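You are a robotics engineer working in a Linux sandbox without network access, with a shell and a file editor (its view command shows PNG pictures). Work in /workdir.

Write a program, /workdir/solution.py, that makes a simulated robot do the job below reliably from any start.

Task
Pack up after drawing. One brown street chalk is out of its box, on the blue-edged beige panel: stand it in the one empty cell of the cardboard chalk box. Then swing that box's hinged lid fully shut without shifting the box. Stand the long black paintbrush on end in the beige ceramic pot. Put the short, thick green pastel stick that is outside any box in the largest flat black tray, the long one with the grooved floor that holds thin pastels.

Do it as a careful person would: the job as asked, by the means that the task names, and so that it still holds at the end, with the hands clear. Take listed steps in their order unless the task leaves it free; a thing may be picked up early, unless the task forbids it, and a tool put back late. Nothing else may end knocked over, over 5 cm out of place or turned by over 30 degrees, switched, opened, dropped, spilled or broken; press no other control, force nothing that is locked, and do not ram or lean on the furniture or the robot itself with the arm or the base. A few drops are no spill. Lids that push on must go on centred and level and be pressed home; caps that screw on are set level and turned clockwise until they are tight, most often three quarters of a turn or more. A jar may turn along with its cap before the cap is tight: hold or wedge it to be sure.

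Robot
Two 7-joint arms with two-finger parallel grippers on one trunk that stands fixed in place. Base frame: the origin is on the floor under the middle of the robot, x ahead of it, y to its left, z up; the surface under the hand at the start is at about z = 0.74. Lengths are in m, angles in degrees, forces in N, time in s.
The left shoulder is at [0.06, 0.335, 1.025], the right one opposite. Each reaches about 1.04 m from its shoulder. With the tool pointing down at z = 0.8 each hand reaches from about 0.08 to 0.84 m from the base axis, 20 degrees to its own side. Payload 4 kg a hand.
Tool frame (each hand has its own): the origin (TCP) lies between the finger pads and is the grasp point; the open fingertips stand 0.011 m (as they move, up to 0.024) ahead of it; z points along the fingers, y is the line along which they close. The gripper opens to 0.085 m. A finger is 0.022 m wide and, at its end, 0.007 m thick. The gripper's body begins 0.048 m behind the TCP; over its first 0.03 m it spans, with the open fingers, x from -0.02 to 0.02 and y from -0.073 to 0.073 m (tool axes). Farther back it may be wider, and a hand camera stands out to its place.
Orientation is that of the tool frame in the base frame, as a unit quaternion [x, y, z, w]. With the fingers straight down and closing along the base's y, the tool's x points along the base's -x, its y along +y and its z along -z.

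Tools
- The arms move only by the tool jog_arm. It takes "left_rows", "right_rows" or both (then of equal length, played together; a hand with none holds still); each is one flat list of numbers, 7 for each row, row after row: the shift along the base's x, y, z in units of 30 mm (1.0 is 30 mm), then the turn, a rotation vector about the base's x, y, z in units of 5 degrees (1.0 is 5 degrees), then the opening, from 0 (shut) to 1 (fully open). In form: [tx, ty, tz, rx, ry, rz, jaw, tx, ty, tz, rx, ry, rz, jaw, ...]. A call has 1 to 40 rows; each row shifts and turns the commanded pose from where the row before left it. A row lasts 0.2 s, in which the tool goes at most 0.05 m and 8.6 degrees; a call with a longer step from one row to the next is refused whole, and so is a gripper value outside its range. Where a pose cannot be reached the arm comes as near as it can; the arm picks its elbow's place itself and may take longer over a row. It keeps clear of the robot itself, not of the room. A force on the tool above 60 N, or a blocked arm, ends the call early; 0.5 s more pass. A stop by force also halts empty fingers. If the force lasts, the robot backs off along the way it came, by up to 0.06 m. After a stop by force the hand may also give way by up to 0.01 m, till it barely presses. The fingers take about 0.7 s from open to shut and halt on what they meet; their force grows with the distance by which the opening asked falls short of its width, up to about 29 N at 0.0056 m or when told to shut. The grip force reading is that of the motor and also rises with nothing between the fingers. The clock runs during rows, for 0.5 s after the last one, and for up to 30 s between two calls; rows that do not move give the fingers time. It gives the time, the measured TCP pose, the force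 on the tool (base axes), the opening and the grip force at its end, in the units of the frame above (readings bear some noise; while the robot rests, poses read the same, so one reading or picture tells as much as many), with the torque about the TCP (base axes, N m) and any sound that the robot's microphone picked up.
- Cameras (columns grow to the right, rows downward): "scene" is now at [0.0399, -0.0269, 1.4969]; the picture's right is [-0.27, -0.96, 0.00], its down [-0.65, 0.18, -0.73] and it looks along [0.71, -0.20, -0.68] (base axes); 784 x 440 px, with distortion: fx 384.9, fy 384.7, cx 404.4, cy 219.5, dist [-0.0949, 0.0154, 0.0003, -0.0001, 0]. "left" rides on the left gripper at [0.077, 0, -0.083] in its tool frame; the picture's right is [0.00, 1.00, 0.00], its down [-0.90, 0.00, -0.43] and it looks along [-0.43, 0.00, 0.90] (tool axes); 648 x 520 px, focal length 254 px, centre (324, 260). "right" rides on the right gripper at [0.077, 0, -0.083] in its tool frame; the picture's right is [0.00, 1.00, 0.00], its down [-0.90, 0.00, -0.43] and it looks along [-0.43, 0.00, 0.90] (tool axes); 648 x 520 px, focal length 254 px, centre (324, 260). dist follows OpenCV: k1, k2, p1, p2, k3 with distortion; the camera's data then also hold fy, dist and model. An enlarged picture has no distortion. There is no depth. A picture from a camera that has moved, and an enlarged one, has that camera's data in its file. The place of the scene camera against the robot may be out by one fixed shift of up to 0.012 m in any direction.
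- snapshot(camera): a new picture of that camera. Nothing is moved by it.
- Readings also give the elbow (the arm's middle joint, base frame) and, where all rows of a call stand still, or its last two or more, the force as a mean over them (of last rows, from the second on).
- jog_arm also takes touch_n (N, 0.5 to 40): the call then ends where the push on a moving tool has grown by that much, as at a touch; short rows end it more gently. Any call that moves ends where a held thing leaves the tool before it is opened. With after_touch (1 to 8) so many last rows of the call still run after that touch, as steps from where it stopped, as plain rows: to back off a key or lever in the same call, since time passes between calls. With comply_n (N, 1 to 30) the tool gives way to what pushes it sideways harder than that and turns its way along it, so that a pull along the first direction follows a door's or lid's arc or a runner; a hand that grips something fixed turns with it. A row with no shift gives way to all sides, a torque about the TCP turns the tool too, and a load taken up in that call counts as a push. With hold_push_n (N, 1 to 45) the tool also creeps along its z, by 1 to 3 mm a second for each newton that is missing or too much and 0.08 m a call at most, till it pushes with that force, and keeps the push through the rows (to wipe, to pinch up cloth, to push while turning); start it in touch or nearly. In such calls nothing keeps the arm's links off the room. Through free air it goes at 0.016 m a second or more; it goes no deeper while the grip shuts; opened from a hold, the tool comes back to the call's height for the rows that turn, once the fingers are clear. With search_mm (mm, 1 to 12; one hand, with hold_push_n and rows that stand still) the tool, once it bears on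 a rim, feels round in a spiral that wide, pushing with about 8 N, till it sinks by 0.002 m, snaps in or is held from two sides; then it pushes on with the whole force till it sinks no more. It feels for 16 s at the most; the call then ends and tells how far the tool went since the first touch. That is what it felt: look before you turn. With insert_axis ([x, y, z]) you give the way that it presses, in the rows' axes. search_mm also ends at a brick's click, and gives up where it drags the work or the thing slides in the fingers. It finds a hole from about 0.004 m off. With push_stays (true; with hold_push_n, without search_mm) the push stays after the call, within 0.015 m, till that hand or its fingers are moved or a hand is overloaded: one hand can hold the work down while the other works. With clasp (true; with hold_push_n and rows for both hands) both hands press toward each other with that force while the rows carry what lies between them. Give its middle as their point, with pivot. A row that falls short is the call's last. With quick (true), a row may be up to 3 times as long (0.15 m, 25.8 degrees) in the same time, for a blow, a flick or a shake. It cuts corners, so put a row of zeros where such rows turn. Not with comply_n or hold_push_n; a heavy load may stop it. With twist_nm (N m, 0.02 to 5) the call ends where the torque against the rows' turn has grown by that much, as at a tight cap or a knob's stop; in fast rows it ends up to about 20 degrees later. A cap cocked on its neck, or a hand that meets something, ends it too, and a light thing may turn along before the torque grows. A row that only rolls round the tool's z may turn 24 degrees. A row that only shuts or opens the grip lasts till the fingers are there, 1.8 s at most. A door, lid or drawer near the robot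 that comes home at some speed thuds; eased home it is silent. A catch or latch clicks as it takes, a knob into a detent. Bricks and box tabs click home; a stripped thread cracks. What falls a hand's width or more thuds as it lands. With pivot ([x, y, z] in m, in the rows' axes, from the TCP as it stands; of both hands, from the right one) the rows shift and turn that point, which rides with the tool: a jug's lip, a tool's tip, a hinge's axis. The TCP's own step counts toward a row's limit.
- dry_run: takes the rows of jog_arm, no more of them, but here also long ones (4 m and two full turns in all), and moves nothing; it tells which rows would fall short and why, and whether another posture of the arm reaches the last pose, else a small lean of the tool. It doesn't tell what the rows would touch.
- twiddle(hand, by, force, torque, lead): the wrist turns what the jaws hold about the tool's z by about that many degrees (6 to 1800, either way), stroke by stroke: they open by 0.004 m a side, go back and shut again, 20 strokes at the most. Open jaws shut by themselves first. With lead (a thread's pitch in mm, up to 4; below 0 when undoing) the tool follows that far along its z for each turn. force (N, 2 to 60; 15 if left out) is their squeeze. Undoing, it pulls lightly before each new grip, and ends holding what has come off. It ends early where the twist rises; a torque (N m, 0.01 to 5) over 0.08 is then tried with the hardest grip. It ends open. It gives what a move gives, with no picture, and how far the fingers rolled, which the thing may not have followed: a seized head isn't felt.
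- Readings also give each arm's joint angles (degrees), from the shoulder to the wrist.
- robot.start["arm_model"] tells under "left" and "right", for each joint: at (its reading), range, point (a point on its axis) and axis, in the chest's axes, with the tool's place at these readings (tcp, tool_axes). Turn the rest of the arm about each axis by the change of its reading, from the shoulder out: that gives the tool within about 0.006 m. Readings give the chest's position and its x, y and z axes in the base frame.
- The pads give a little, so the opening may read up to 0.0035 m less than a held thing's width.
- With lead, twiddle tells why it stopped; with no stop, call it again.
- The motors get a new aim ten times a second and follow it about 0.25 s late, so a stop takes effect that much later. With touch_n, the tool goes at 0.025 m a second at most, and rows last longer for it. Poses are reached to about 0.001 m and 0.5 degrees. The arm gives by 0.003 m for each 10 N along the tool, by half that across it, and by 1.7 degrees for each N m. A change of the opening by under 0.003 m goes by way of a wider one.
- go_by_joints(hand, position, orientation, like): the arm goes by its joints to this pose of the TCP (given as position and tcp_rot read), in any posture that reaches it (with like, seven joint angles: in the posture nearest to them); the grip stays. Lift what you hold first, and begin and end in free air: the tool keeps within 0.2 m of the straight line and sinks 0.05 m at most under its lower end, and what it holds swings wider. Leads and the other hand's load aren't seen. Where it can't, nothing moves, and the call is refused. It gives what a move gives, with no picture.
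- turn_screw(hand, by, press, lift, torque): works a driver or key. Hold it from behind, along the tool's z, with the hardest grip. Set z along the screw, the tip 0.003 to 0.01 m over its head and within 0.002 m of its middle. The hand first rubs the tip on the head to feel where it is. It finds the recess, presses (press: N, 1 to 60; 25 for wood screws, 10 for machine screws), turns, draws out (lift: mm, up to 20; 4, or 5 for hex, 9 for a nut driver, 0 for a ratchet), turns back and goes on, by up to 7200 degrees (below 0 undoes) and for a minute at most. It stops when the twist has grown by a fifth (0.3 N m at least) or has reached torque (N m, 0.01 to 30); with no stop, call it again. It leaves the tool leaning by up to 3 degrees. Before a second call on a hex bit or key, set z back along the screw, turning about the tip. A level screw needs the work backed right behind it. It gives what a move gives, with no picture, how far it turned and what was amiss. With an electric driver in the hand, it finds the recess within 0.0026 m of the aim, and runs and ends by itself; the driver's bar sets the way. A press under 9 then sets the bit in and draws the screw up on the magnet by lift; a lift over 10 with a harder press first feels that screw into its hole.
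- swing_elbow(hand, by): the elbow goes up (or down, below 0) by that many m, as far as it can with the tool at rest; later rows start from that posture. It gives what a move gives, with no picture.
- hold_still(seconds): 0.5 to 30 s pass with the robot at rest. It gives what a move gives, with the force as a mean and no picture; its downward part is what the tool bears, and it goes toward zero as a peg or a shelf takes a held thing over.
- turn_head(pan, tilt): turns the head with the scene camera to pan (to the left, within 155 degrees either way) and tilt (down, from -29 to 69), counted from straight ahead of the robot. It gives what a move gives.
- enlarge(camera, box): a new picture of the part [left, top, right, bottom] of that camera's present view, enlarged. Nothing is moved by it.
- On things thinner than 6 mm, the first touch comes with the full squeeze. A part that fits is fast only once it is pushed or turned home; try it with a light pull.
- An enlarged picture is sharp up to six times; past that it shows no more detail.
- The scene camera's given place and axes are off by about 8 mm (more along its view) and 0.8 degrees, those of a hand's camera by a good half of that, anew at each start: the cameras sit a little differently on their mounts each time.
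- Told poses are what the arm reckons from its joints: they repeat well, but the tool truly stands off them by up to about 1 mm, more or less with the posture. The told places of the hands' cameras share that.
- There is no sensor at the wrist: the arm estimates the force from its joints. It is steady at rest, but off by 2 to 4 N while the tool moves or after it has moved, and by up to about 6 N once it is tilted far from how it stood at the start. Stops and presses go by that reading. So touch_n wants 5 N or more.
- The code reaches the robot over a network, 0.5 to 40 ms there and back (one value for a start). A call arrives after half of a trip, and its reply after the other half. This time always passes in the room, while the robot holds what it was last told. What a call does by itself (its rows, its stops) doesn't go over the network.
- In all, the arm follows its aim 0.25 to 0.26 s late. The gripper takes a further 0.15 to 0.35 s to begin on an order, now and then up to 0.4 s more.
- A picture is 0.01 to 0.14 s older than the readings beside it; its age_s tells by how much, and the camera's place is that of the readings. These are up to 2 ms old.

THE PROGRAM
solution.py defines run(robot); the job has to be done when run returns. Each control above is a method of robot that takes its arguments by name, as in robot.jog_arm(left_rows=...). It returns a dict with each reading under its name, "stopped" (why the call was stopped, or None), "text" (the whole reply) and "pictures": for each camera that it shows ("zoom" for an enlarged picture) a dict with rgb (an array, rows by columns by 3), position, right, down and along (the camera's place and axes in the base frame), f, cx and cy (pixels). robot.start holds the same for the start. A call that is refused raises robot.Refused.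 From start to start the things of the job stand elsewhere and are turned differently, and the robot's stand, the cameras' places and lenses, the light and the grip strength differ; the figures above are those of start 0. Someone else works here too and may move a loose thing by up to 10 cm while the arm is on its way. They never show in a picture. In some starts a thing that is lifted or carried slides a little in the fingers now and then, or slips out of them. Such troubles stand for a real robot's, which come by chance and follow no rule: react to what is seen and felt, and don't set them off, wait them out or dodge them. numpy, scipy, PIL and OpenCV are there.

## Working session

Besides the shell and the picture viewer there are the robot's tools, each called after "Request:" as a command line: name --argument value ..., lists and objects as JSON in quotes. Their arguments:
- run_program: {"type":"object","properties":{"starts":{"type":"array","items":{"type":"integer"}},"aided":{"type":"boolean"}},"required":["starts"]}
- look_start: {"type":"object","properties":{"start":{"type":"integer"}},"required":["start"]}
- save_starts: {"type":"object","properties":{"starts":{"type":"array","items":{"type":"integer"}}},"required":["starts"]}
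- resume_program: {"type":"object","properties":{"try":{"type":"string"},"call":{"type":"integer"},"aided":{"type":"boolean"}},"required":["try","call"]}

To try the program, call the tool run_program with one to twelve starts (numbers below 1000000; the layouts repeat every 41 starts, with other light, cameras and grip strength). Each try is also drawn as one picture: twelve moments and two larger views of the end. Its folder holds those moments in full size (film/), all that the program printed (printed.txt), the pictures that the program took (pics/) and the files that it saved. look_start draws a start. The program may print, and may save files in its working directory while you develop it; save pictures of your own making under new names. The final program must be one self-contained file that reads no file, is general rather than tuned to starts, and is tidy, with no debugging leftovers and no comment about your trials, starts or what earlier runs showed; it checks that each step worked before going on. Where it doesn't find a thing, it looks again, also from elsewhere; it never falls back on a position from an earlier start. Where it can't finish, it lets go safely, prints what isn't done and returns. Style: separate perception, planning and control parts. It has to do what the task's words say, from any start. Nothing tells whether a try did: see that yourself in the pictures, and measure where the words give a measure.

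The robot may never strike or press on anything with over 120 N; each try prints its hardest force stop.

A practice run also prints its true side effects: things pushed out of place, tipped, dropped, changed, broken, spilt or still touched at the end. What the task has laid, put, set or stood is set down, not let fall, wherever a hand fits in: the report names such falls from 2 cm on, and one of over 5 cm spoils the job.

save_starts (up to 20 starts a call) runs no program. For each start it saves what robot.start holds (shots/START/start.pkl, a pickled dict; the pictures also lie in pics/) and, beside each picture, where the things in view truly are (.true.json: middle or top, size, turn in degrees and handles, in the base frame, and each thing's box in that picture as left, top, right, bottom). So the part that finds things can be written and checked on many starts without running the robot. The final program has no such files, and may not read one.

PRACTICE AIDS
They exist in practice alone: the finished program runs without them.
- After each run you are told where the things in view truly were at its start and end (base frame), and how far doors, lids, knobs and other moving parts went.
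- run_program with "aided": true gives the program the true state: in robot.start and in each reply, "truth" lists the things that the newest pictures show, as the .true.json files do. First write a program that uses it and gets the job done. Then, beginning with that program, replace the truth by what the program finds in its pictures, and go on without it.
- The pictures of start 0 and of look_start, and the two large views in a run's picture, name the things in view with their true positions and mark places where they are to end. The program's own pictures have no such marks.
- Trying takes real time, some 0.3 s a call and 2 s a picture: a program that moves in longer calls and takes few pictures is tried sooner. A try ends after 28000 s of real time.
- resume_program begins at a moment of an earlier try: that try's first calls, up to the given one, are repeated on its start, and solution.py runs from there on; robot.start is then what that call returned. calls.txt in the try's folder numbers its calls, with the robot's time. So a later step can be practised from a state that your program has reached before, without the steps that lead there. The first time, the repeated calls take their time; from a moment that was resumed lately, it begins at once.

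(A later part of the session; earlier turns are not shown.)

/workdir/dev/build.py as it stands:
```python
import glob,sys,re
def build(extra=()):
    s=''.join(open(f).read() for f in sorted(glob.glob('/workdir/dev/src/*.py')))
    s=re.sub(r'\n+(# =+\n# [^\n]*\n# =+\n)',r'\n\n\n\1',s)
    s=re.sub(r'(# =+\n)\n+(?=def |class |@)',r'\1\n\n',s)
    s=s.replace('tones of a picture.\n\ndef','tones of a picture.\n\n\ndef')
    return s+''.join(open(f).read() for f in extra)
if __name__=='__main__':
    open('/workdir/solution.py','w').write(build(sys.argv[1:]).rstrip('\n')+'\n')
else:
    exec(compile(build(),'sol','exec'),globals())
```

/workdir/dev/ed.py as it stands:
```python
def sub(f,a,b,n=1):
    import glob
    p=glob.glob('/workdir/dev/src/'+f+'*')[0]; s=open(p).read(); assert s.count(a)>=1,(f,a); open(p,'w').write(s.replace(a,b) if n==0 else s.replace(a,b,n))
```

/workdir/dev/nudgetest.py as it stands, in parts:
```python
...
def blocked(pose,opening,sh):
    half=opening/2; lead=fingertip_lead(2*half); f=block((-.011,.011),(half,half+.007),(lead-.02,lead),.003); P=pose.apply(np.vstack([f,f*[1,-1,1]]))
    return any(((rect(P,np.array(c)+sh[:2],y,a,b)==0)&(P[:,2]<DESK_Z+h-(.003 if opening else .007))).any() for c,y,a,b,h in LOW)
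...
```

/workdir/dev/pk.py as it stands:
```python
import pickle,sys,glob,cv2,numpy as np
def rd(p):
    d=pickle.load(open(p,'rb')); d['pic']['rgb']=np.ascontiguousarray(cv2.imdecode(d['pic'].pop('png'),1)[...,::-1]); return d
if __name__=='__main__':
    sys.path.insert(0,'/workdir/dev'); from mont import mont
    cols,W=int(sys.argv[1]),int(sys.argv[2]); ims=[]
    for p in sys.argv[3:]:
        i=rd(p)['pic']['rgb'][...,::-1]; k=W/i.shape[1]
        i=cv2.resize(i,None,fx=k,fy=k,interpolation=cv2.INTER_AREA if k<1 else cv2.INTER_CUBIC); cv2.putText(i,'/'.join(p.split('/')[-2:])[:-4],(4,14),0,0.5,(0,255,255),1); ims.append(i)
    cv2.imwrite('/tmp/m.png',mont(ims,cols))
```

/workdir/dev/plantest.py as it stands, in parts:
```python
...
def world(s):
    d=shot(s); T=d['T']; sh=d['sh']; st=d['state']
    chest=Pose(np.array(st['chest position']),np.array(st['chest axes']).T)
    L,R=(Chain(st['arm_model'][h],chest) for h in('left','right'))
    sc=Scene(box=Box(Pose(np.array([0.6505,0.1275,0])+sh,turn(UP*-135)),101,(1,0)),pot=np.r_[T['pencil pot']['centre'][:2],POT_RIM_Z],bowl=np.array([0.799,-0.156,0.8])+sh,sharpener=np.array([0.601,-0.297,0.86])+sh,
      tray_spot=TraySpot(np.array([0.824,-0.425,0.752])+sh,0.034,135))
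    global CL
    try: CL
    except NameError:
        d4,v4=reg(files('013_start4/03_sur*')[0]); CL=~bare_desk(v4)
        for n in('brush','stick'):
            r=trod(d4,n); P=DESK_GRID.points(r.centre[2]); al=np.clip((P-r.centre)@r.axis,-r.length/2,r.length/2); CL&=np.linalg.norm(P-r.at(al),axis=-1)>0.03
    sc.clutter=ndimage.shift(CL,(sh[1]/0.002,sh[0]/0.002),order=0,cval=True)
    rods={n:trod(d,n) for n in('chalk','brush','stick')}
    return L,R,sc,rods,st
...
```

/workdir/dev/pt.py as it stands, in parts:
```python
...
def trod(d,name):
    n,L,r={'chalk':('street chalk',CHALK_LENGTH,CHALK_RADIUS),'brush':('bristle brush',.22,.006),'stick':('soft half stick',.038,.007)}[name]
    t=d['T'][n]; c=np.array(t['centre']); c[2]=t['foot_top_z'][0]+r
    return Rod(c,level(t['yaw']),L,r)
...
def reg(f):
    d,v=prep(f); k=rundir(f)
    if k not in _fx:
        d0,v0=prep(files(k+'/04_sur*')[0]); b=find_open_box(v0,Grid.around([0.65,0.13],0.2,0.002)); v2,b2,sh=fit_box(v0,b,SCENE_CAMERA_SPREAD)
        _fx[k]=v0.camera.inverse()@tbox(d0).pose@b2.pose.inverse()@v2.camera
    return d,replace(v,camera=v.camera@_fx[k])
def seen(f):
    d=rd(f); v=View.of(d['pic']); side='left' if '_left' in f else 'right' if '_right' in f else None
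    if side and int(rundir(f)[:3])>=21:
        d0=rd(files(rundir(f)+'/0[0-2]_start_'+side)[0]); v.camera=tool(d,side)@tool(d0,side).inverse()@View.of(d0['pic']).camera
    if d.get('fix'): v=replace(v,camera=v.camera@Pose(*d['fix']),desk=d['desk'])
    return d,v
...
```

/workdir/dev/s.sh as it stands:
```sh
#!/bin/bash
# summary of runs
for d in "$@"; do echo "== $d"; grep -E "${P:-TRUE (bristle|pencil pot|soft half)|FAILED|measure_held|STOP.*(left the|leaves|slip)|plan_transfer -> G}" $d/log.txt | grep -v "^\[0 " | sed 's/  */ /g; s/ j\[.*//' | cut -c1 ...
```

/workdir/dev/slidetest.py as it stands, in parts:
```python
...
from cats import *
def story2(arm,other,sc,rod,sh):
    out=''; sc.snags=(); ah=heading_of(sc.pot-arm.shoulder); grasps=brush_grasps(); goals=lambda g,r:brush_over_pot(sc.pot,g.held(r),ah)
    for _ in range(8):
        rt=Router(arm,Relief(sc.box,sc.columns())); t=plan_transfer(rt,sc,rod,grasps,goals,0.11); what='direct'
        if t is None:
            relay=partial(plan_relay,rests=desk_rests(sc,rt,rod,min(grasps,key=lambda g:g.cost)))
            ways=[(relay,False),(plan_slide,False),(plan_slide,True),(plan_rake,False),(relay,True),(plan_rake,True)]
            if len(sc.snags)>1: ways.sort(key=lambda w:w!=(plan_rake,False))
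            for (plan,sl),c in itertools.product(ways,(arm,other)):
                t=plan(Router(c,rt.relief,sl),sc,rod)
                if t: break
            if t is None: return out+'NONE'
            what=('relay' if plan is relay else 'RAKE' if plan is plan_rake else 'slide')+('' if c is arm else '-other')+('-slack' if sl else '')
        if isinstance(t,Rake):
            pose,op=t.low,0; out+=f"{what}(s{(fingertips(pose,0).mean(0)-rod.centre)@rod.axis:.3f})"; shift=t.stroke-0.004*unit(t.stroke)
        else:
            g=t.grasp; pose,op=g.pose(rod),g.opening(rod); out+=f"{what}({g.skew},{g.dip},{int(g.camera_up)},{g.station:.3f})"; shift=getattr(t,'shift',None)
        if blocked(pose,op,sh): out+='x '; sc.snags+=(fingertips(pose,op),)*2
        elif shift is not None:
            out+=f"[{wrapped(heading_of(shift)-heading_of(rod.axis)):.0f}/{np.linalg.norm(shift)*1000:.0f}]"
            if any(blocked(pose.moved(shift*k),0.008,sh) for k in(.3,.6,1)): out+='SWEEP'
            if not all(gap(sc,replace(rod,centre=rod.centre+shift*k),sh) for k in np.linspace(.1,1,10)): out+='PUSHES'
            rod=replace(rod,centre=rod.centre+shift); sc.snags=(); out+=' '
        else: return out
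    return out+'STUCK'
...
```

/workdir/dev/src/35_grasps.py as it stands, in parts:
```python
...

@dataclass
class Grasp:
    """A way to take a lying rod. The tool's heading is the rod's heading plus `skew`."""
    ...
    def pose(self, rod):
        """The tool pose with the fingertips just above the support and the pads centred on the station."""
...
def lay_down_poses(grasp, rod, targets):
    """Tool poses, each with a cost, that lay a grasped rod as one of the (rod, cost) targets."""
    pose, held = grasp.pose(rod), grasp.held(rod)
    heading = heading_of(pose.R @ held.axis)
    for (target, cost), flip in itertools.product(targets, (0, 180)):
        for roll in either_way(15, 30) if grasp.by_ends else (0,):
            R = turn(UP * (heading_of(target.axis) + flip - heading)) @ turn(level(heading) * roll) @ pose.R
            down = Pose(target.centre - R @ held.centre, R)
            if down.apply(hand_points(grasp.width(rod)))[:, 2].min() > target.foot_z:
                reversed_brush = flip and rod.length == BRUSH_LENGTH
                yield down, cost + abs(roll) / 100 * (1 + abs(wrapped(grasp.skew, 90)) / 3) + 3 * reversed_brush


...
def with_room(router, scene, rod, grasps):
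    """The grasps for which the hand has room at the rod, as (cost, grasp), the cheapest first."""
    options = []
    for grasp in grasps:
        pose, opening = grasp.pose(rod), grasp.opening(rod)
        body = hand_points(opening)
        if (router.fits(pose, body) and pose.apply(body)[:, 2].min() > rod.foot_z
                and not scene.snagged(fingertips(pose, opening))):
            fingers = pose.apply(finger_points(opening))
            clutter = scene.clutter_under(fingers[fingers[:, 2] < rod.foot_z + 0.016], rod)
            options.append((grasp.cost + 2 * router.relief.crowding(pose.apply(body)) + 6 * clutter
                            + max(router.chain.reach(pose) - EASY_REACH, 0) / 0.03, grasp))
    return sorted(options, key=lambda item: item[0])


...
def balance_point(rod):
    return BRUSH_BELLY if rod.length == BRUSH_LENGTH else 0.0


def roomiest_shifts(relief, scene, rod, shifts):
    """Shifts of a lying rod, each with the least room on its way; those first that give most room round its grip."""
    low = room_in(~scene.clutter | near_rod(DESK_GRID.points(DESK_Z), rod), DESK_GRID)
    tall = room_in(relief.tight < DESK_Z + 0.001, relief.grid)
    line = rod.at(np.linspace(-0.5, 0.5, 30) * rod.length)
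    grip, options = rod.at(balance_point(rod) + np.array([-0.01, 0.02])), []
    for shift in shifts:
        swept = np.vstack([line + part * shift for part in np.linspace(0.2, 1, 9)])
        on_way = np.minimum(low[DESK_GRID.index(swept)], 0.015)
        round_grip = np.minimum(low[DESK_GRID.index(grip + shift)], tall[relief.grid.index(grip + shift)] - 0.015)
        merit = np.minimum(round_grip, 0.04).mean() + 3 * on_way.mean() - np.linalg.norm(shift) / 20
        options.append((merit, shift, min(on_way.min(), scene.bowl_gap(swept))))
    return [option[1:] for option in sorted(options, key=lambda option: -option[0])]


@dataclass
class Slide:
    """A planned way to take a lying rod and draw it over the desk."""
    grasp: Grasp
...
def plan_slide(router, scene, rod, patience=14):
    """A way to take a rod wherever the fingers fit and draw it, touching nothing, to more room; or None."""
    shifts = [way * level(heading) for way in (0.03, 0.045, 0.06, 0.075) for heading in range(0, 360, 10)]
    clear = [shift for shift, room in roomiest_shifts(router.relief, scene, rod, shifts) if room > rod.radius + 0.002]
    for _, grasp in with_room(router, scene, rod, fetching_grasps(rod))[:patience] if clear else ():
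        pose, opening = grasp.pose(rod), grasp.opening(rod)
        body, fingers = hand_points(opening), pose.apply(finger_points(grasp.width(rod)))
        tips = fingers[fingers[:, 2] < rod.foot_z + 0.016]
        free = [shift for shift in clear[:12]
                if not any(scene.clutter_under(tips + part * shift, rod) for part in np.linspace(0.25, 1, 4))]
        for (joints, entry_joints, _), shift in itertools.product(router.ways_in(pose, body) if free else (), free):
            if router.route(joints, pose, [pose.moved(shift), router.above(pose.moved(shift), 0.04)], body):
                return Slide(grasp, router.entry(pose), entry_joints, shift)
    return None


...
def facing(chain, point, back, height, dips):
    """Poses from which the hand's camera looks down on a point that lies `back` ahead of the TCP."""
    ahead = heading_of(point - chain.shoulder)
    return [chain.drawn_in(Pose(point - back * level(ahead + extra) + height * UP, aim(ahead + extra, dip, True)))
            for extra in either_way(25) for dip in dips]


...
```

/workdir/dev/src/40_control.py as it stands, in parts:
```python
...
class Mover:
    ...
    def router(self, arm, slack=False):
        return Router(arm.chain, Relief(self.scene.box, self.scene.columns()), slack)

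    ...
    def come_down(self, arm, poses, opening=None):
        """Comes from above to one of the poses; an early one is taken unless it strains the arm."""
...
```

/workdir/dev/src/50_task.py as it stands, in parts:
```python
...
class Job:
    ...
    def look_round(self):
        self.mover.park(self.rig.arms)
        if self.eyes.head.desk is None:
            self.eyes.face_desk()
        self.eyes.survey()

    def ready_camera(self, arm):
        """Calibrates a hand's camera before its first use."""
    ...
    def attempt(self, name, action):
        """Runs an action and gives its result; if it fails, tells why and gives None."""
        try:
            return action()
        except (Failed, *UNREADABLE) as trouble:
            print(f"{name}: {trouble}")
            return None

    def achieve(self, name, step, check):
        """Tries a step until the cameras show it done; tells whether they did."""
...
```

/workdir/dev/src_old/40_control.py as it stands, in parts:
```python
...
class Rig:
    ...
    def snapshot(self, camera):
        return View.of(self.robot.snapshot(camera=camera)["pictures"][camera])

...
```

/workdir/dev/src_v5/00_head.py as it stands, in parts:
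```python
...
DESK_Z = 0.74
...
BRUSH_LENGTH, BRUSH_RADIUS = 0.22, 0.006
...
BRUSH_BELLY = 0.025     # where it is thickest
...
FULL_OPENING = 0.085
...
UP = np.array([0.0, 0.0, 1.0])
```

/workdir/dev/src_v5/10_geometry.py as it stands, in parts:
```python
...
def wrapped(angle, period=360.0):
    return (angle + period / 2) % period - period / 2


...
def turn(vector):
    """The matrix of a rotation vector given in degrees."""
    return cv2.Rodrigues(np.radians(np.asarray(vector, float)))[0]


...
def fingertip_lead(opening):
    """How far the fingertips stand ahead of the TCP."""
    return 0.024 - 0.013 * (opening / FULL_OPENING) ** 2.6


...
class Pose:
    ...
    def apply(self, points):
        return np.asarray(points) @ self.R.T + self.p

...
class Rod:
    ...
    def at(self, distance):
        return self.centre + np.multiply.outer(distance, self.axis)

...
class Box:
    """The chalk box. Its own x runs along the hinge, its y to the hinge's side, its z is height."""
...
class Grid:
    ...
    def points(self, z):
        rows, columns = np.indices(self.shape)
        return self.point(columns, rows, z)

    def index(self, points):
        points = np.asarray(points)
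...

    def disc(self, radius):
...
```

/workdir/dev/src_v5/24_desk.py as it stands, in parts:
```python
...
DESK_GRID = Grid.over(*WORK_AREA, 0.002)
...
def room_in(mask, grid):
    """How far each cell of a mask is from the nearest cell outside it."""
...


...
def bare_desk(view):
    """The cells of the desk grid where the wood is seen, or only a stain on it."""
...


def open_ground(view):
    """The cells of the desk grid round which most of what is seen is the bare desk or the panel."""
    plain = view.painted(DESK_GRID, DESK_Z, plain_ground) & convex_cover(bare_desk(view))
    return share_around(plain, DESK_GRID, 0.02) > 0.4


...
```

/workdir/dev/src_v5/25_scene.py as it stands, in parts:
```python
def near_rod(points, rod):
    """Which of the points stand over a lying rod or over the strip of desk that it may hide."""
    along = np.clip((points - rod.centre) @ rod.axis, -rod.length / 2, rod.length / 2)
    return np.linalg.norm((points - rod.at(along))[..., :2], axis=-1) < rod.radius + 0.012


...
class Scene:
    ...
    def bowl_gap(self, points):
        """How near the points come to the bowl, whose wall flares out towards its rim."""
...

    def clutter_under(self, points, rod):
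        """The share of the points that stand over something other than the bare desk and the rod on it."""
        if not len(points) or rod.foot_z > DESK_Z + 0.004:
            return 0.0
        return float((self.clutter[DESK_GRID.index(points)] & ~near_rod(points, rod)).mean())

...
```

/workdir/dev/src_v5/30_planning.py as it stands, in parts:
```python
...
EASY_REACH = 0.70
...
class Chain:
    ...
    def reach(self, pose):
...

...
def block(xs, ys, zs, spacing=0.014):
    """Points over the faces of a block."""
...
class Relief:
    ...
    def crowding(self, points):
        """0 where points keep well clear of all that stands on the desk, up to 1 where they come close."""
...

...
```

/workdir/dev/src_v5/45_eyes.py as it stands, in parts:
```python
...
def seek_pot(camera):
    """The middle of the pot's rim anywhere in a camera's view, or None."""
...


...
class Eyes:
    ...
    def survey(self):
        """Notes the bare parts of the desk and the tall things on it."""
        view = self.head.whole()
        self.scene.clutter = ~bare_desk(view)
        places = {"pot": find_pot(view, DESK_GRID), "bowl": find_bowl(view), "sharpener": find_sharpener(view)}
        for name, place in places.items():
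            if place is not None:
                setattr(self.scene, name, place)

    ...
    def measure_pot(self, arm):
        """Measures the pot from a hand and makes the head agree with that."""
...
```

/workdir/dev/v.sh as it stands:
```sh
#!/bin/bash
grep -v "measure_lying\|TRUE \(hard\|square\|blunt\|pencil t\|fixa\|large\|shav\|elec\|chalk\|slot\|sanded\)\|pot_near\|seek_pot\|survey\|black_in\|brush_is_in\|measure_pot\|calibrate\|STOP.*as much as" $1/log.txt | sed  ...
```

View /tmp/m.png

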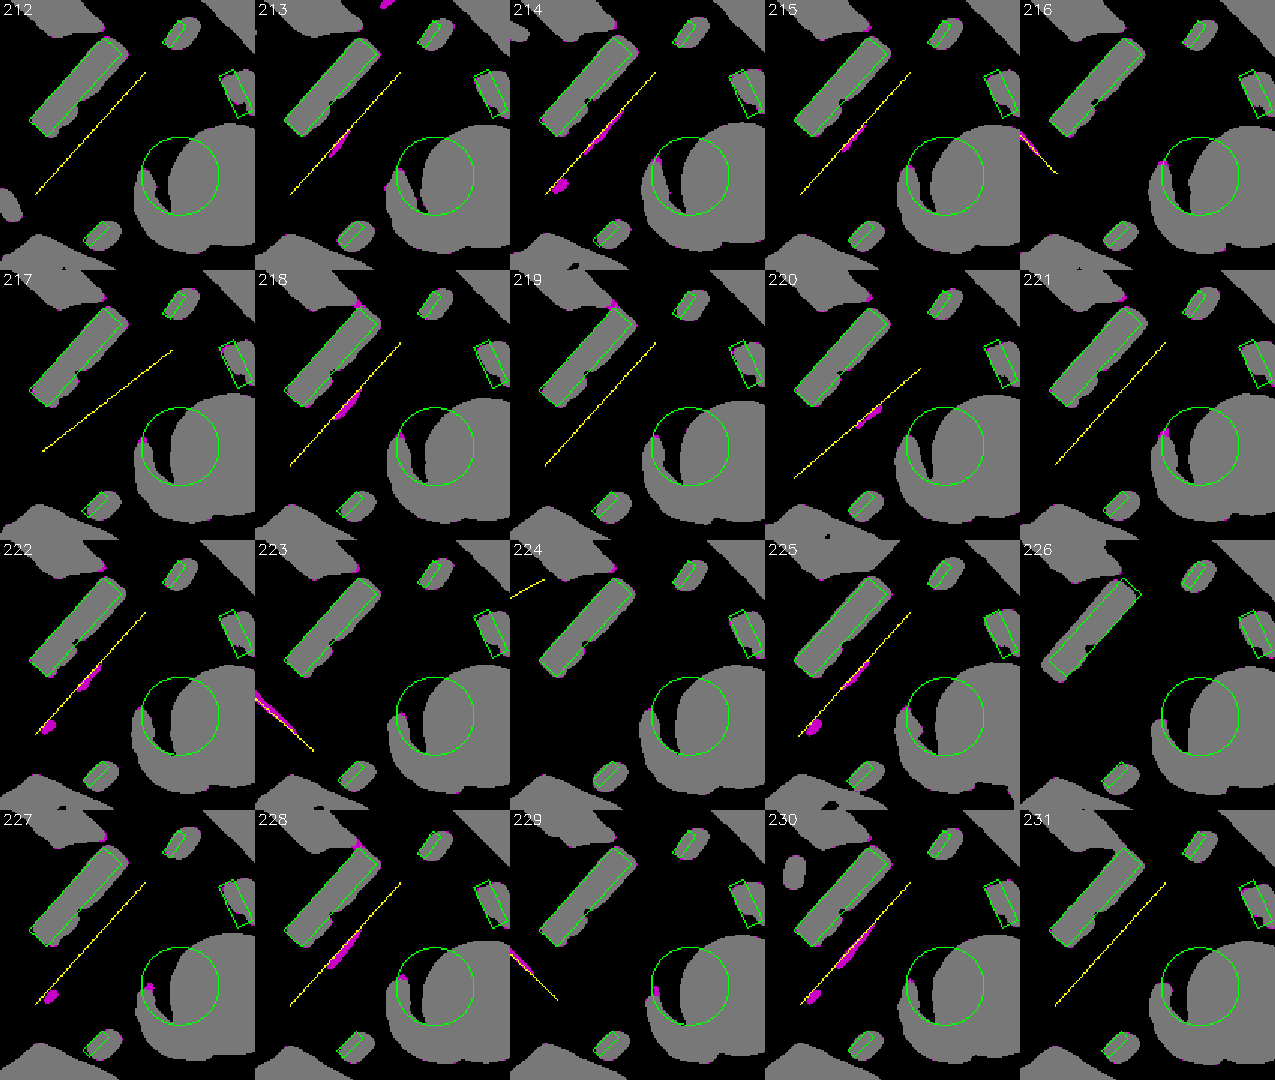

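```bash
cd /workdir/dev; python3 - <<'EOF'
from ed import sub
sub('24','''def open_ground(view):''','''def find_clutter(view):
    """The cells of the desk grid that aren't seen to be bare. A thing as thin as the brush is left out."""
    return cv2.morphologyEx((~bare_desk(view)).astype(np.uint8), cv2.MORPH_OPEN, DESK_GRID.disc(0.007)) > 0


def open_ground(view):''')
sub('45','self.scene.clutter = ~bare_desk(view)','self.scene.clutter = find_clutter(view)')
sub('25','''def near_rod(points, rod):
    """Which of the points stand over a lying rod or over the strip of desk that it may hide."""
    along = np.clip((points - rod.centre) @ rod.axis, -rod.length / 2, rod.length / 2)
    return np.linalg.norm((points - rod.at(along))[..., :2], axis=-1) < rod.radius + 0.012
''','''def is_brush(rod):
    return rod.length == BRUSH_LENGTH


def own_clutter(points, rod):
    """Which of the points count as clutter for a lying rod's own sake: the rod and the strip of desk that it hides."""
    along = np.clip((points - rod.centre) @ rod.axis, -rod.length / 2, rod.length / 2)
    return np.linalg.norm((points - rod.at(along))[..., :2], axis=-1) < (0 if is_brush(rod) else rod.radius + 0.012)
''')
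sub('25','~near_rod(points, rod)','~own_clutter(points, rod)')
sub('35','''    return BRUSH_BELLY if rod.length == BRUSH_LENGTH else 0.0''','''    return BRUSH_BELLY if is_brush(rod) else 0.0''')
sub('35','''                reversed_brush = flip and rod.length == BRUSH_LENGTH
                yield down, cost + abs(roll) / 100 * (1 + abs(wrapped(grasp.skew, 90)) / 3) + 3 * reversed_brush''',
'''                reversed_brush = flip and is_brush(rod)
                yield down, cost + abs(roll) / 100 * (1 + abs(wrapped(grasp.skew, 90)) / 3) + 3 * reversed_brush''')
sub('35','''            clutter = scene.clutter_under(fingers[fingers[:, 2] < rod.foot_z + 0.016], rod)
            options.append((grasp.cost + 2 * router.relief.crowding(pose.apply(body)) + 6 * clutter
                            + max(router.chain.reach(pose) - EASY_REACH, 0) / 0.03, grasp))
''','''            clutter = scene.clutter_under(fingers[fingers[:, 2] < rod.foot_z + 0.016], rod)
            if clutter < 0.1 or router.slack or not is_brush(rod):
                options.append((grasp.cost + 2 * router.relief.crowding(pose.apply(body)) + 6 * clutter
                                + max(router.chain.reach(pose) - EASY_REACH, 0) / 0.03, grasp))
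''')
p='/workdir/dev/src/35_grasps.py'; s=open(p).read()
a=s.index('def roomiest_shifts('); b=s.index('@dataclass\nclass Slide')
s=s[:a]+'''def roomiest_shifts(relief, scene, rod, shifts):
    """Shifts of a lying rod, the one first that gives most room round its grip; with each, whether its way is clear."""
    bare = ~scene.clutter | own_clutter(DESK_GRID.points(DESK_Z), rod)
    low = room_in(bare, DESK_GRID) - room_in(~bare, DESK_GRID)
    tall = room_in(relief.tight < DESK_Z + 0.001, relief.grid)
    line = rod.at(np.linspace(-0.5, 0.5, 30) * rod.length)
    needed = np.minimum(low[DESK_GRID.index(line)] - 0.002, rod.radius + 0.001)
    grip, options = rod.at(balance_point(rod) + np.array([-0.01, 0.02])), []
    for shift in shifts:
        swept = line + np.linspace(0.1, 1, 10)[:, None, None] * shift
        on_way = low[DESK_GRID.index(swept)]
        round_grip = np.minimum(low[DESK_GRID.index(grip + shift)], tall[relief.grid.index(grip + shift)] - 0.015)
        merit = np.minimum(round_grip, 0.04).mean() + 3 * np.minimum(on_way, 0.015).mean() - np.linalg.norm(shift) / 20
        options.append((merit, shift, (on_way > needed).all() and scene.bowl_gap(np.vstack(swept[2:])) > rod.radius))
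    return [option[1:] for option in sorted(options, key=lambda option: -option[0])]


'''+s[b:]
s=s.replace('''    clear = [shift for shift, room in roomiest_shifts(router.relief, scene, rod, shifts) if room > rod.radius + 0.002]
''','''    clear = [shift for shift, is_clear in roomiest_shifts(router.relief, scene, rod, shifts) if is_clear]
''')
s=s.replace('''        free = [shift for shift in clear[:12]
                if not any(scene.clutter_under(tips + part * shift, rod) for part in np.linspace(0.25, 1, 4))]
''','''        free = [shift for shift in clear[:12]
                if max(scene.clutter_under(tips + part * shift, rod) for part in np.linspace(0.25, 1, 4))
                <= scene.clutter_under(tips, rod)]
''')
open(p,'w').write(s)
EOF
grep -n "near_rod\|BRUSH_LENGTH" src/*.py
python3 - <<'EOF'
s=open('/workdir/dev/plantest.py').read()
a=s.index("        d4,v4=reg("); b=s.index("    sc.clutter=ndimage")
s=s[:a]+'''        d4,v4=seen(sorted(glob.glob('/workdir/runs/044_start225/*_survey_scene.pkl'))[2]); CL=find_clutter(v4); assert abs(d4['sh']).max()<0.002
        for n in('stick',):
            r=trod(d4,n); P=DESK_GRID.points(r.centre[2]); al=np.clip((P-r.centre)@r.axis,-r.length/2,r.length/2); CL&=np.linalg.norm(P-r.at(al),axis=-1)>0.03
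'''+s[b:]
open('/workdir/dev/plantest.py','w').write(s)
EOF
python3 -c "
from pt import *
for r in sorted(glob.glob('/workdir/runs/044_start*')):
    d=rd(sorted(glob.glob(r+'/*_survey_scene.pkl'))[2]); print(r[-3:],d['sh'].round(3),d['T']['soft half stick']['centre'],d['T']['pencil pot']['centre'])"
```

```text
src/00_head.py:26:BRUSH_LENGTH, BRUSH_RADIUS = 0.22, 0.006
src/23_rods.py:94:BRUSH = Kind("brush", BRUSH_LENGTH, BRUSH_RADIUS, brush_layers, 0.2)
src/25_scene.py:2:    return rod.length == BRUSH_LENGTH
224 [0.    0.001 0.   ] [0.503, 0.091, 0.747] [0.972, -0.184, 0.788]
225 [0.036 0.036 0.   ] [0.562, -0.047, 0.747] [0.947, -0.206, 0.788]
226 [ 0.    -0.001  0.   ] [0.823, -0.428, 0.759] [0.972, -0.206, 0.788]
227 [0.    0.001 0.   ] [0.479, 0.07, 0.747] [0.974, -0.247, 0.788]
228 [ 0.   -0.07  0.  ] [0.416, -0.124, 0.747] [0.972, -0.331, 0.788]
229 [0.    0.001 0.   ] [0.508, 0.117, 0.747] [0.964, -0.131, 0.788]
230 [0.    0.001 0.   ] [0.59, -0.005, 0.747] [0.949, -0.184, 0.788]
231 [ 0.   -0.07  0.  ] [0.436, -0.13, 0.747] [0.972, -0.368, 0.788]
232 [0.    0.001 0.   ] [0.559, 0.033, 0.747] [0.973, -0.175, 0.788]
233 [ 0.036 -0.036  0.   ] [0.612, -0.138, 0.747] [0.952, -0.266, 0.788]
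234 [0.    0.001 0.   ] [0.527, 0.076, 0.747] [0.962, -0.237, 0.788]
235 [0.    0.001 0.   ] [0.489, 0.088, 0.747] [0.937, -0.259, 0.788]
```

```bash
cd /workdir/dev; sed -i 's/044_start225/044_start227/' plantest.py; export OMP_NUM_THREADS=1 OPENBLAS_NUM_THREADS=1; (timeout 570 python3 slidetest.py 1 200 > /tmp/c1.txt 2>&1 &  timeout 570 python3 slidetest.py 2 200 > /tmp/c2.txt 2>&1; wait); cat /tmp/c1.txt /tmp/c2.txt | wc -l; cat /tmp/c1.txt /tmp/c2.txt | sort -k3,4 | grep -E "x |RAKE|PUSH|SWEEP|NONE|STUCK|[0-9][0-9]s|Error" | cut -c1-230
```

```text
148
19 [ 0.58 -0.  ] 22 box 3 relay(0,70,1,0.000) 2s
25 [ 0.595 -0.057] -122 box 4 direct(180,70,0,0.035) 1s
29 [ 0.614 -0.033] -125 box 4 direct(180,60,0,0.050)x RAKE(s0.058)[-90/25]PUSHES direct(180,70,0,0.025) 4s
37 [ 0.639 -0.011] -131 low2 7 RAKE(s0.091)[-90/25]PUSHES direct(180,70,0,0.025) 4s
20 [ 0.688 -0.044] -131 low2 3 slide(180,80,1,0.100)[71/30]PUSHES direct(180,70,0,0.025) 4s
20 [ 0.691 -0.048] -131 low2 7 slide(180,60,1,-0.090)[61/30]PUSHES direct(180,70,0,0.035) 4s
10 [ 0.711 -0.155] -123 low0 4 slide-slack(0,90,0,0.045)[-87/45]PUSHES relay(180,70,1,0.000) 5s
9 [ 0.715 -0.146] -124 low0 8 slide-slack(0,90,0,0.060)x RAKE(s0.049)[-90/45] relay(180,70,1,0.015) 8s
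22 [ 0.716 -0.136] -122 low0 10 slide-slack(0,80,0,0.075)x RAKE(s0.049)[-90/45] relay(180,60,1,0.000) 8s
28 [ 0.717 -0.148] -127 bowl 11 slide-slack(0,90,0,0.060)x RAKE(s0.050)[-90/45] relay(180,70,1,0.015) 7s
40 [ 0.731 -0.076] -128 low1 7 slide(180,70,1,-0.090)[-42/30]PUSHES relay(180,60,1,0.030) 4s
6 [ 0.732 -0.084] -126 low1 8 slide(180,70,1,-0.090)[-64/30]PUSHES relay(180,70,1,0.045) 4s
38 [ 0.732 -0.124] -125 low0 13 slide(0,80,0,0.100)x RAKE(s0.074)[-90/45] relay(180,60,1,0.015) 6s
23 [ 0.735 -0.098] -126 low1 20 slide-slack(180,70,1,-0.100)[-64/45] relay(180,50,1,0.015) 13s
30 [ 0.736 -0.085] -127 low1 13 slide(180,60,1,-0.100)x RAKE(s0.066)[-90/35]PUSHES direct(180,70,0,0.025) 5s
22 [ 0.737 -0.128] -126 bowl 7 slide-slack(0,80,0,0.090)x RAKE(s0.074)[-90/45] relay(180,80,1,0.060) 6s
6 [ 0.74  -0.059] -129 low1 5 relay(180,60,1,-0.075)x RAKE(s0.025)[-90/25]PUSHES direct(180,70,0,0.025) 4s
9 [ 0.74  -0.077] -127 low1 12 slide(180,70,1,-0.090)x RAKE(s-0.000)[-90/35]PUSHES direct(180,70,0,0.035) 6s
31 [ 0.74  -0.105] -124 low0 18 RAKE(s0.091)[-90/45] relay(180,70,1,0.045) 8s
40 [ 0.745 -0.045] -133 low1 4 relay(180,70,1,-0.060)x RAKE(s0.025)[-90/25]PUSHES relay(180,70,1,-0.060) 6s
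3 [ 0.746 -0.119] -124 low0 5 slide-slack(0,90,0,0.100)x RAKE(s-0.099)[-90/45] relay(180,80,1,0.075) 8s
15 [ 0.747 -0.117] 48 bowl 6 slide-slack(0,90,1,-0.090)[82/60]PUSHES relay(0,80,1,-0.075) 8s
35 [ 0.749 -0.041] -131 low1 3 relay(180,70,1,-0.060)x RAKE(s0.025)[-90/25]PUSHES direct(180,76,0,0.025) 5s
14 [ 0.752 -0.095] -132 bowl 17 slide-slack(180,80,1,0.100)[-78/45]PUSHES direct(180,76,0,0.050) 5s
3 [ 0.752 -0.101] -129 bowl 12 RAKE(s0.099)[-90/45]PUSHES relay(180,60,1,0.060) 8s
13 [ 0.752 -0.105] -130 bowl 10 RAKE(s0.099)[-90/45]PUSHES relay(180,60,1,0.060) 10s
20 [ 0.752 -0.108] -123 bowl 6 RAKE-other(s-0.063)[-90/45] slide(180,60,1,-0.100)[-27/30] relay(180,60,1,0.015) 10s
37 [ 0.754 -0.09 ] -123 bowl 15 slide(180,70,1,-0.090)[-67/60]PUSHES direct(180,76,0,0.025) 4s
12 [ 0.754 -0.113] 41 bowl 3 slide(0,90,1,-0.100)[89/60] relay(0,60,1,-0.060) 10s
15 [ 0.755 -0.108] 33 bowl 5 slide(0,80,1,-0.090)[67/60]PUSHES relay(0,60,1,-0.075) 69s
23 [ 0.755 -0.112] -125 bowl 3 RAKE(s-0.091)[-90/45] relay(180,80,1,-0.075) 8s
26 [ 0.758 -0.097] -127 bowl 10 slide(180,70,1,-0.100)[-73/60]PUSHES relay(180,80,1,0.075) 4s
7 [ 0.758 -0.1  ] -136 low3 6 slide-slack(180,80,1,0.100)[-74/60]PUSHES direct(180,60,0,0.025) 7s
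37 [ 0.759 -0.104] -136 low3 6 RAKE(s0.087)[-90/45] relay(180,50,1,0.060) 8s
6 [ 0.76  -0.068] -136 low3 23 slide-slack(180,70,1,0.100)[-134/30] relay(180,70,1,-0.045)x RAKE(s0.025)[-90/25]PUSHES direct(180,70,0,0.025) 12s
3 [ 0.771 -0.075] -131 bowl 16 RAKE(s-0.033)[-90/45]PUSHES relay(180,70,1,-0.075) 8s
6 [ 0.771 -0.082] -133 low3 11 slide(180,60,1,-0.100)x RAKE(s-0.093)x RAKE-other(s-0.038)[-90/45] relay(180,80,1,-0.045) 8s
38 [ 0.772 -0.08 ] -136 low3 7 slide-slack(180,60,1,-0.100)x RAKE(s0.096)[-90/45] relay(180,70,1,-0.060)x RAKE(s0.025)[-90/25]PUSHES relay(180,70,1,-0.060) 11s
```

```bash
cd /workdir/dev; python3 - <<'EOF'
from ed import sub
sub('35','if clutter < 0.1 or router.slack or not is_brush(rod):','if clutter == 0 or router.slack or not is_brush(rod):')
s=open('/workdir/dev/slidetest.py').read()
s=s.replace("def story2(",'''def sd(P,c,yaw,hx,hy):
    l=(P-np.r_[c[:2],0])@turn(UP*yaw); a,b=abs(l[:,0])-hx,abs(l[:,1])-hy; return np.hypot(np.maximum(a,0),np.maximum(b,0))+np.minimum(np.maximum(a,b),0)
def pen(rod,shift,sh):
    st=np.linspace(-.106,.106,60); r=np.where(st<0.025,0.0011+0.037*(st+.106),0.0045); worst=0
    for c,y,a,b,h in LOW:
        hit=[k for k in np.linspace(0,1,30) if (sd(rod.at(st)+k*shift,np.array(c)+sh[:2],y,a,b)<r).any()]
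        if hit: worst=max(worst,max((r-sd(rod.at(st)+k*shift,np.array(c)+sh[:2],y,a,b)).max() for k in hit))
    return worst*1000
def over(pose,opening,sh):
    half=opening/2; lead=fingertip_lead(2*half); f=block((-.011,.011),(half,half+.007),(lead-.02,lead),.003); P=pose.apply(np.vstack([f,f*[1,-1,1]]))
    return 1000*max((-sd(P,np.array(c)+sh[:2],y,a,b))[P[:,2]<DESK_Z+h-.003].max(initial=0) for c,y,a,b,h in LOW)
def story2(''')
s=s.replace("if blocked(pose,op,sh): out+='x ';","if over(pose,op,sh)>0: out+=f'OVER{over(pose,op,sh):.0f}'\n        if over(pose,op,sh)>(1.5 if op else 99): out+='X ';")
s=s.replace("""if not all(gap(sc,replace(rod,centre=rod.centre+shift*k),sh) for k in np.linspace(.1,1,10)): out+='PUSHES'""","""if pen(rod,shift,sh)>0: out+=f'PUSH{pen(rod,shift,sh):.0f}'""")
open('/workdir/dev/slidetest.py','w').write(s)
EOF
export OMP_NUM_THREADS=1 OPENBLAS_NUM_THREADS=1; (timeout 570 python3 slidetest.py 1 200 > /tmp/c1.txt 2>&1 &  timeout 570 python3 slidetest.py 2 200 > /tmp/c2.txt 2>&1; wait); cat /tmp/c1.txt /tmp/c2.txt | wc -l; cat /tmp/c1.txt /tmp/c2.txt | sort -k3,4 | grep -E "OVER|RAKE|PUSH|SWEEP|NONE|STUCK|[0-9][0-9]s|Error" | cut -c1-230
```

```text
151
37 [ 0.639 -0.011] -131 low2 7 RAKE(s0.091)[-90/25] direct(180,70,0,0.025) 4s
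9 [ 0.715 -0.146] -124 low0 8 slide-slack(0,90,0,0.060)OVER2X RAKE(s0.049)[-90/45] relay(180,70,1,0.015) 8s
28 [ 0.717 -0.148] -127 bowl 11 slide-slack(0,90,0,0.060)OVER3X RAKE(s0.050)[-90/45] relay(180,70,1,0.015) 7s
35 [ 0.731 -0.018] -127 low1 4 relay(180,70,1,-0.045)OVER0 2s
10 [ 0.731 -0.123] -126 bowl 15 slide-slack(0,80,0,0.090)OVER2X RAKE(s0.074)[-90/45] relay(0,90,0,0.075) 7s
38 [ 0.732 -0.124] -125 low0 13 slide-slack(0,80,0,0.090)OVER4X RAKE(s0.074)[-90/45] relay(180,60,1,0.015) 7s
8 [ 0.733 -0.125] -129 bowl 11 slide-slack(0,80,0,0.090)OVER1[-71/60] relay(0,90,0,0.060) 6s
23 [ 0.735 -0.098] -126 low1 20 slide-slack(180,70,1,-0.100)[-64/45] relay(180,50,1,0.015) 13s
22 [ 0.737 -0.128] -126 bowl 7 slide-slack(0,80,0,0.090)OVER4X RAKE(s0.074)[-90/45] relay(180,80,1,0.060) 7s
9 [ 0.74  -0.077] -127 low1 12 slide-slack(180,60,1,-0.090)OVER1[-43/30] relay(180,70,1,0.060) 6s
31 [ 0.74  -0.105] -124 low0 18 RAKE(s0.091)[-90/45] relay(180,70,1,0.045) 8s
13 [ 0.741 -0.124] -131 bowl 5 slide-slack(0,80,1,0.090)OVER2X RAKE(s0.083)[-90/45] relay(180,80,1,0.060) 8s
7 [ 0.742 -0.061] -131 low1 9 RAKE(s0.025)[-90/25]PUSH8 direct(180,70,0,0.025) 10s
3 [ 0.746 -0.119] -124 low0 5 slide-slack(0,90,0,0.100)OVER2X RAKE(s-0.099)[-90/45] relay(180,80,1,0.075) 7s
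3 [ 0.752 -0.101] -129 bowl 12 RAKE(s0.099)[-90/45] relay(180,60,1,0.060) 8s
13 [ 0.752 -0.105] -130 bowl 10 RAKE(s0.099)[-90/45] relay(180,60,1,0.060) 11s
20 [ 0.752 -0.108] -123 bowl 6 RAKE-other(s-0.063)[-90/45] slide(180,60,1,-0.100)[-27/30] relay(180,60,1,0.015) 10s
15 [ 0.755 -0.108] 33 bowl 5 slide(0,80,1,-0.090)[67/60] relay(0,60,0,-0.060) 71s
23 [ 0.755 -0.112] -125 bowl 3 RAKE(s-0.091)[-90/45] relay(180,80,1,-0.075) 8s
27 [ 0.759 -0.069] -124 low1 17 slide-slack(180,60,1,-0.075)OVER1[154/45] relay(180,60,1,-0.045) 6s
37 [ 0.759 -0.104] -136 low3 6 RAKE(s0.087)[-90/45] relay(180,50,1,0.060) 8s
6 [ 0.76  -0.068] -136 low3 23 slide-slack(180,70,1,0.100)[-134/30] slide-slack(180,70,1,-0.045)OVER5X RAKE(s0.025)[-90/25]PUSH8 relay(180,70,1,-0.045) 14s
2 [ 0.763 -0.04 ] -135 low1 16 slide-slack(180,60,1,-0.100)[15/30] slide-slack(180,60,1,0.075)[-35/45] direct(180,70,0,0.025) 12s
3 [ 0.771 -0.075] -131 bowl 16 RAKE(s-0.033)[-90/45] relay(180,70,1,-0.075) 9s
6 [ 0.771 -0.082] -133 low3 11 slide-slack(180,60,1,-0.100)OVER2X RAKE(s-0.093)OVER7[-90/45] relay(180,80,1,-0.045) 7s
38 [ 0.772 -0.08 ] -136 low3 7 slide-slack(180,60,1,-0.100)OVER4X RAKE(s0.096)[-90/45] relay(180,70,1,-0.060)OVER0 8s
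```

```bash
cd /workdir/dev; python3 - <<'EOF'
from ed import sub
sub('35','''    shift = roomiest_shifts(router.relief, scene, rod, sideways)[0][0]
''','''    shift, _ = max(roomiest_shifts(router.relief, scene, rod, sideways), key=lambda option: option[1])
''')
EOF
cat > res_brush.py <<'EOF'

_run=run
def run(robot):
    robot.hold_still(seconds=0.5)
    rs=[robot.snapshot(camera=c) for c in('scene','left','right')]
    robot.start['pictures']={k:v for r in rs for k,v in r['pictures'].items()}
    SH=next((np.array(t['pivot'])-[0.691,0.0865,0.816])*[1,1,0] for t in rs[0]['truth'] if t['name']=='chalk box lid')
    def part(self):
        self.scene.box=Box(Pose(np.array([0.6505,0.1275,0])+SH,turn(UP*-135)),0,(1,0))
        self.attempt("look round", self.look_round)
        self.scene.pot=seek_pot(self.eyes.head); arm=self.rig.arms[1]; self.ready_camera(arm)
        self.mover.come_down(arm, facing(arm.chain, self.scene.pot, 0.1, 0.125, (50, 40)), FULL_OPENING)
        self.eyes.measure_pot(arm); self.look_round()
        self.achieve("stand the brush in the pot", self.stand_brush, self.eyes.brush_is_in_pot)
    Job.run=part
    _run(robot)
EOF
python3 build.py spy.py res_brush.py; cd ../runs; for r in 059_start410 059_start413 050_start326 050_start325; do echo $r $(awk '$4=="go_by_joints"{g=$1;next} g&&$4=="snapshot"{printf "%s ",g} {g=0}' $r/calls.txt); done
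```

```text
059_start410 79 90 118 141 153 182 212
059_start413 86 97 125 148 198 228
050_start326 80 91 119 142 171 201
050_start325 79 90 118 178 208
```

Request:
resume_program --try "059_start418" --call 115 --aided true

```text
start 418: the program ran to its end; ended at 450 s after 101 calls; force stops 0; side effects: none; picture: runs/061_start418/film.png
truly, at the start (base frame, m): street chalk middle [0.969, 0.212, 0.761], turned -135.0 degrees; empty cell of the chalk box top [0.641, 0.178, 0.743], turned -135.0 degrees; chalk box lid middle [0.7, 0.078, 0.875], turned to 101.0 degrees (shut 0.0, open 112.0); bristle brush middle [0.679, -0.099, 0.746], turned -132.0 degrees; pencil pot middle [0.96, -0.222, 0.788], turned 17.0 degrees; soft half stick middle [0.532, 0.026, 0.747], turned -136.0 degrees; slotted pastel tray top [0.938, -0.541, 0.752], turned -135.0 degrees; street chalk middle [0.579, 0.116, 0.778], turned -149.0 degrees; street chalk middle [0.6, 0.137, 0.778], turned -149.0 degrees; street chalk middle [0.599, 0.096, 0.778], turned -149.0 degrees; street chalk middle [0.621, 0.157, 0.778], turned -149.0 degrees; street chalk middle [0.62, 0.117, 0.778], turned -149.0 degrees; street chalk middle [0.619, 0.076, 0.778], turned -149.0 degrees; street chalk middle [0.641, 0.137, 0.778], turned -149.0 degrees; street chalk middle [0.64, 0.097, 0.779], turned -149.0 degrees; street chalk middle [0.661, 0.158, 0.778], turned -149.0 degrees
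truly, at the end (base frame, m): chalk box lid middle [0.649, 0.129, 0.816], turned to -0.0 degrees (shut 0.0, open 112.0); bristle brush middle [0.989, -0.219, 0.854], turned 8.0 degrees; pencil pot middle [0.96, -0.222, 0.788], turned 17.0 degrees; soft half stick middle [0.532, 0.026, 0.747], turned -136.0 degrees; slotted pastel tray top [0.938, -0.541, 0.752], turned -135.0 degrees
truly, parts that move: chalk box lid turns from 0 (shut) to 112 (open) degrees: 101 at the start, -0 to 101 on the way, -0 at the end
robot time 449.5 calls 97 pictures 33
```

```bash
cd /workdir/runs; ../dev/v.sh 061_start418 | sed -n '6,70p'; python3 ../dev/pk.py 3 430 $(ls 061_start418/*look_at_rod* 061_start418/*straddle* | sort | head -9)
```

```text
[270 c10 p7] TRUE eraser [0.873, -0.046, 0.746] -65.0 0 
[270 c10 p8] fit_camera_to_fingers -> (V, 0.879) 
[286 c24 p16] seek_rod -> Rod([ 0.7566 -0.0856 0.746 ] h-126.2 t0.0) cpu6
[301 c29 p18] plan_transfer -> None 
[301 c29 p18] plan_transfer -> None 
[301 c29 p18] plan_transfer -> None 
[301 c29 p18] plan_slide -> None 
[301 c29 p18] plan_slide -> None 
[301 c29 p18] plan_slide -> Slide(180,60,True,-0.090,0.013) [-0.06 0. ] 
[316 c35 p19] look_at_rod -> Rod([ 0.7566 -0.0856 0.746 ] h-126.2 t0.0) cpu6
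[325 c38 p20] look_at_rod -> Rod([ 0.7566 -0.0856 0.746 ] h-126.2 t0.0) cpu5
[331 c39 p20] guarded False miss [ 0.1 -0.7 -0. ] at [ 0.8065 -0.0184 0.7663] w 0.0257
[332 c41 p21] straddle -> True 
[340 c44 p21] guarded False miss [0.6 0.2 0.9] at [ 0.7466 -0.0182 0.7682] w 0.0047
[343 c46 p21] slide -> Rod([ 0.697 -0.0857 0.7476] h-126.3 t0.1) 
[344 c48 p21] TRUE bristle brush [0.696, -0.085, 0.746] -127.0 0 
[344 c48 p22] look_at_rod -> Rod([ 0.697 -0.0857 0.746 ] h-126.3 t0.0) cpu6
[344 c48 p22] plan_transfer -> None 
[344 c48 p22] plan_transfer -> Grasp(180,70,True,0.045)
[360 c54 p23] look_at_rod -> Rod([ 0.6948 -0.0867 0.746 ] h-127.0 t0.0) 
[363 c57 p24] look_at_rod -> Rod([ 0.6948 -0.0867 0.746 ] h-127.0 t0.0) 
[367 c58 p24] guarded False miss [ 0.7 0.6 -0.3] at [ 0.6655 -0.1259 0.766 ] w 0.0381
[368 c60 p25] straddle -> True 
[372 c62 p25] pick_up -> None 
[378 c64 p25] guarded False miss [ 0.4 -0.3 -0. ] at [ 0.5012 -0.1423 0.7743] w 0.0096
[380 c65 p25] guarded True miss [0.9 0.1 8.3] at [ 0.5017 -0.1419 0.7666] w 0.0096
[380 c65 p25] lower -> None 
[383 c67 p25] set_down -> Rod([ 0.5491 -0.1499 0.7459] h170.7 t0.1) 
[384 c69 p25] TRUE bristle brush [0.552, -0.149, 0.746] 171.0 0 tool[27.7 -1.2 74.3] dip70.3 w0.022
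[384 c69 p26] look_at_rod -> Rod([ 0.5492 -0.1498 0.746 ] h171.4 t0.0) 
[384 c69 p26] plan_transfer -> Grasp(180,70,False,0.025)
[404 c75 p27] look_at_rod -> Rod([ 0.5527 -0.1497 0.746 ] h171.4 t0.0) 
[408 c78 p28] look_at_rod -> Rod([ 0.5527 -0.1497 0.746 ] h171.4 t0.0) 
[411 c79 p28] guarded False miss [-0.1 0.3 0.2] at [ 0.5231 -0.1449 0.7665] w 0.0381
[412 c81 p29] straddle -> True 
[417 c83 p29] pick_up -> None 
[429 c87 p29] TRUE bristle brush [0.97, -0.222, 0.966] 4.0 85 tool[-19.7 -0.3 29.1] dip24.6 w0.0124
[429 c87 p30] measure_held_brush -> Held([-0.0207 -0.0001 0.0302] pitch21.1 yaw0.3) 
[429 c88 p31] brush_at_pot -> True 
[435 c90 p31] guarded False miss [ 0.5 -0.4 0.6] at [ 0.9689 -0.2223 0.895 ] w 0.0124
[438 c91 p31] guarded True miss [1.1 0.4 6.2] at [ 0.9695 -0.2215 0.8846] w 0.0124
[438 c91 p31] lower -> None 
[442 c93 p31] stand_brush -> None cpu43
[450 c96 p31] TRUE bristle brush [0.989, -0.219, 0.854] 8.0 81 
[450 c97 p33] END {'pot': array([ 0.966, -0.226, 0.835]), 'bowl': array([ 0.796, -0.156, 0.8 ]), 'sharpener': array([ 0.6027, -0.2976, 0.862
```

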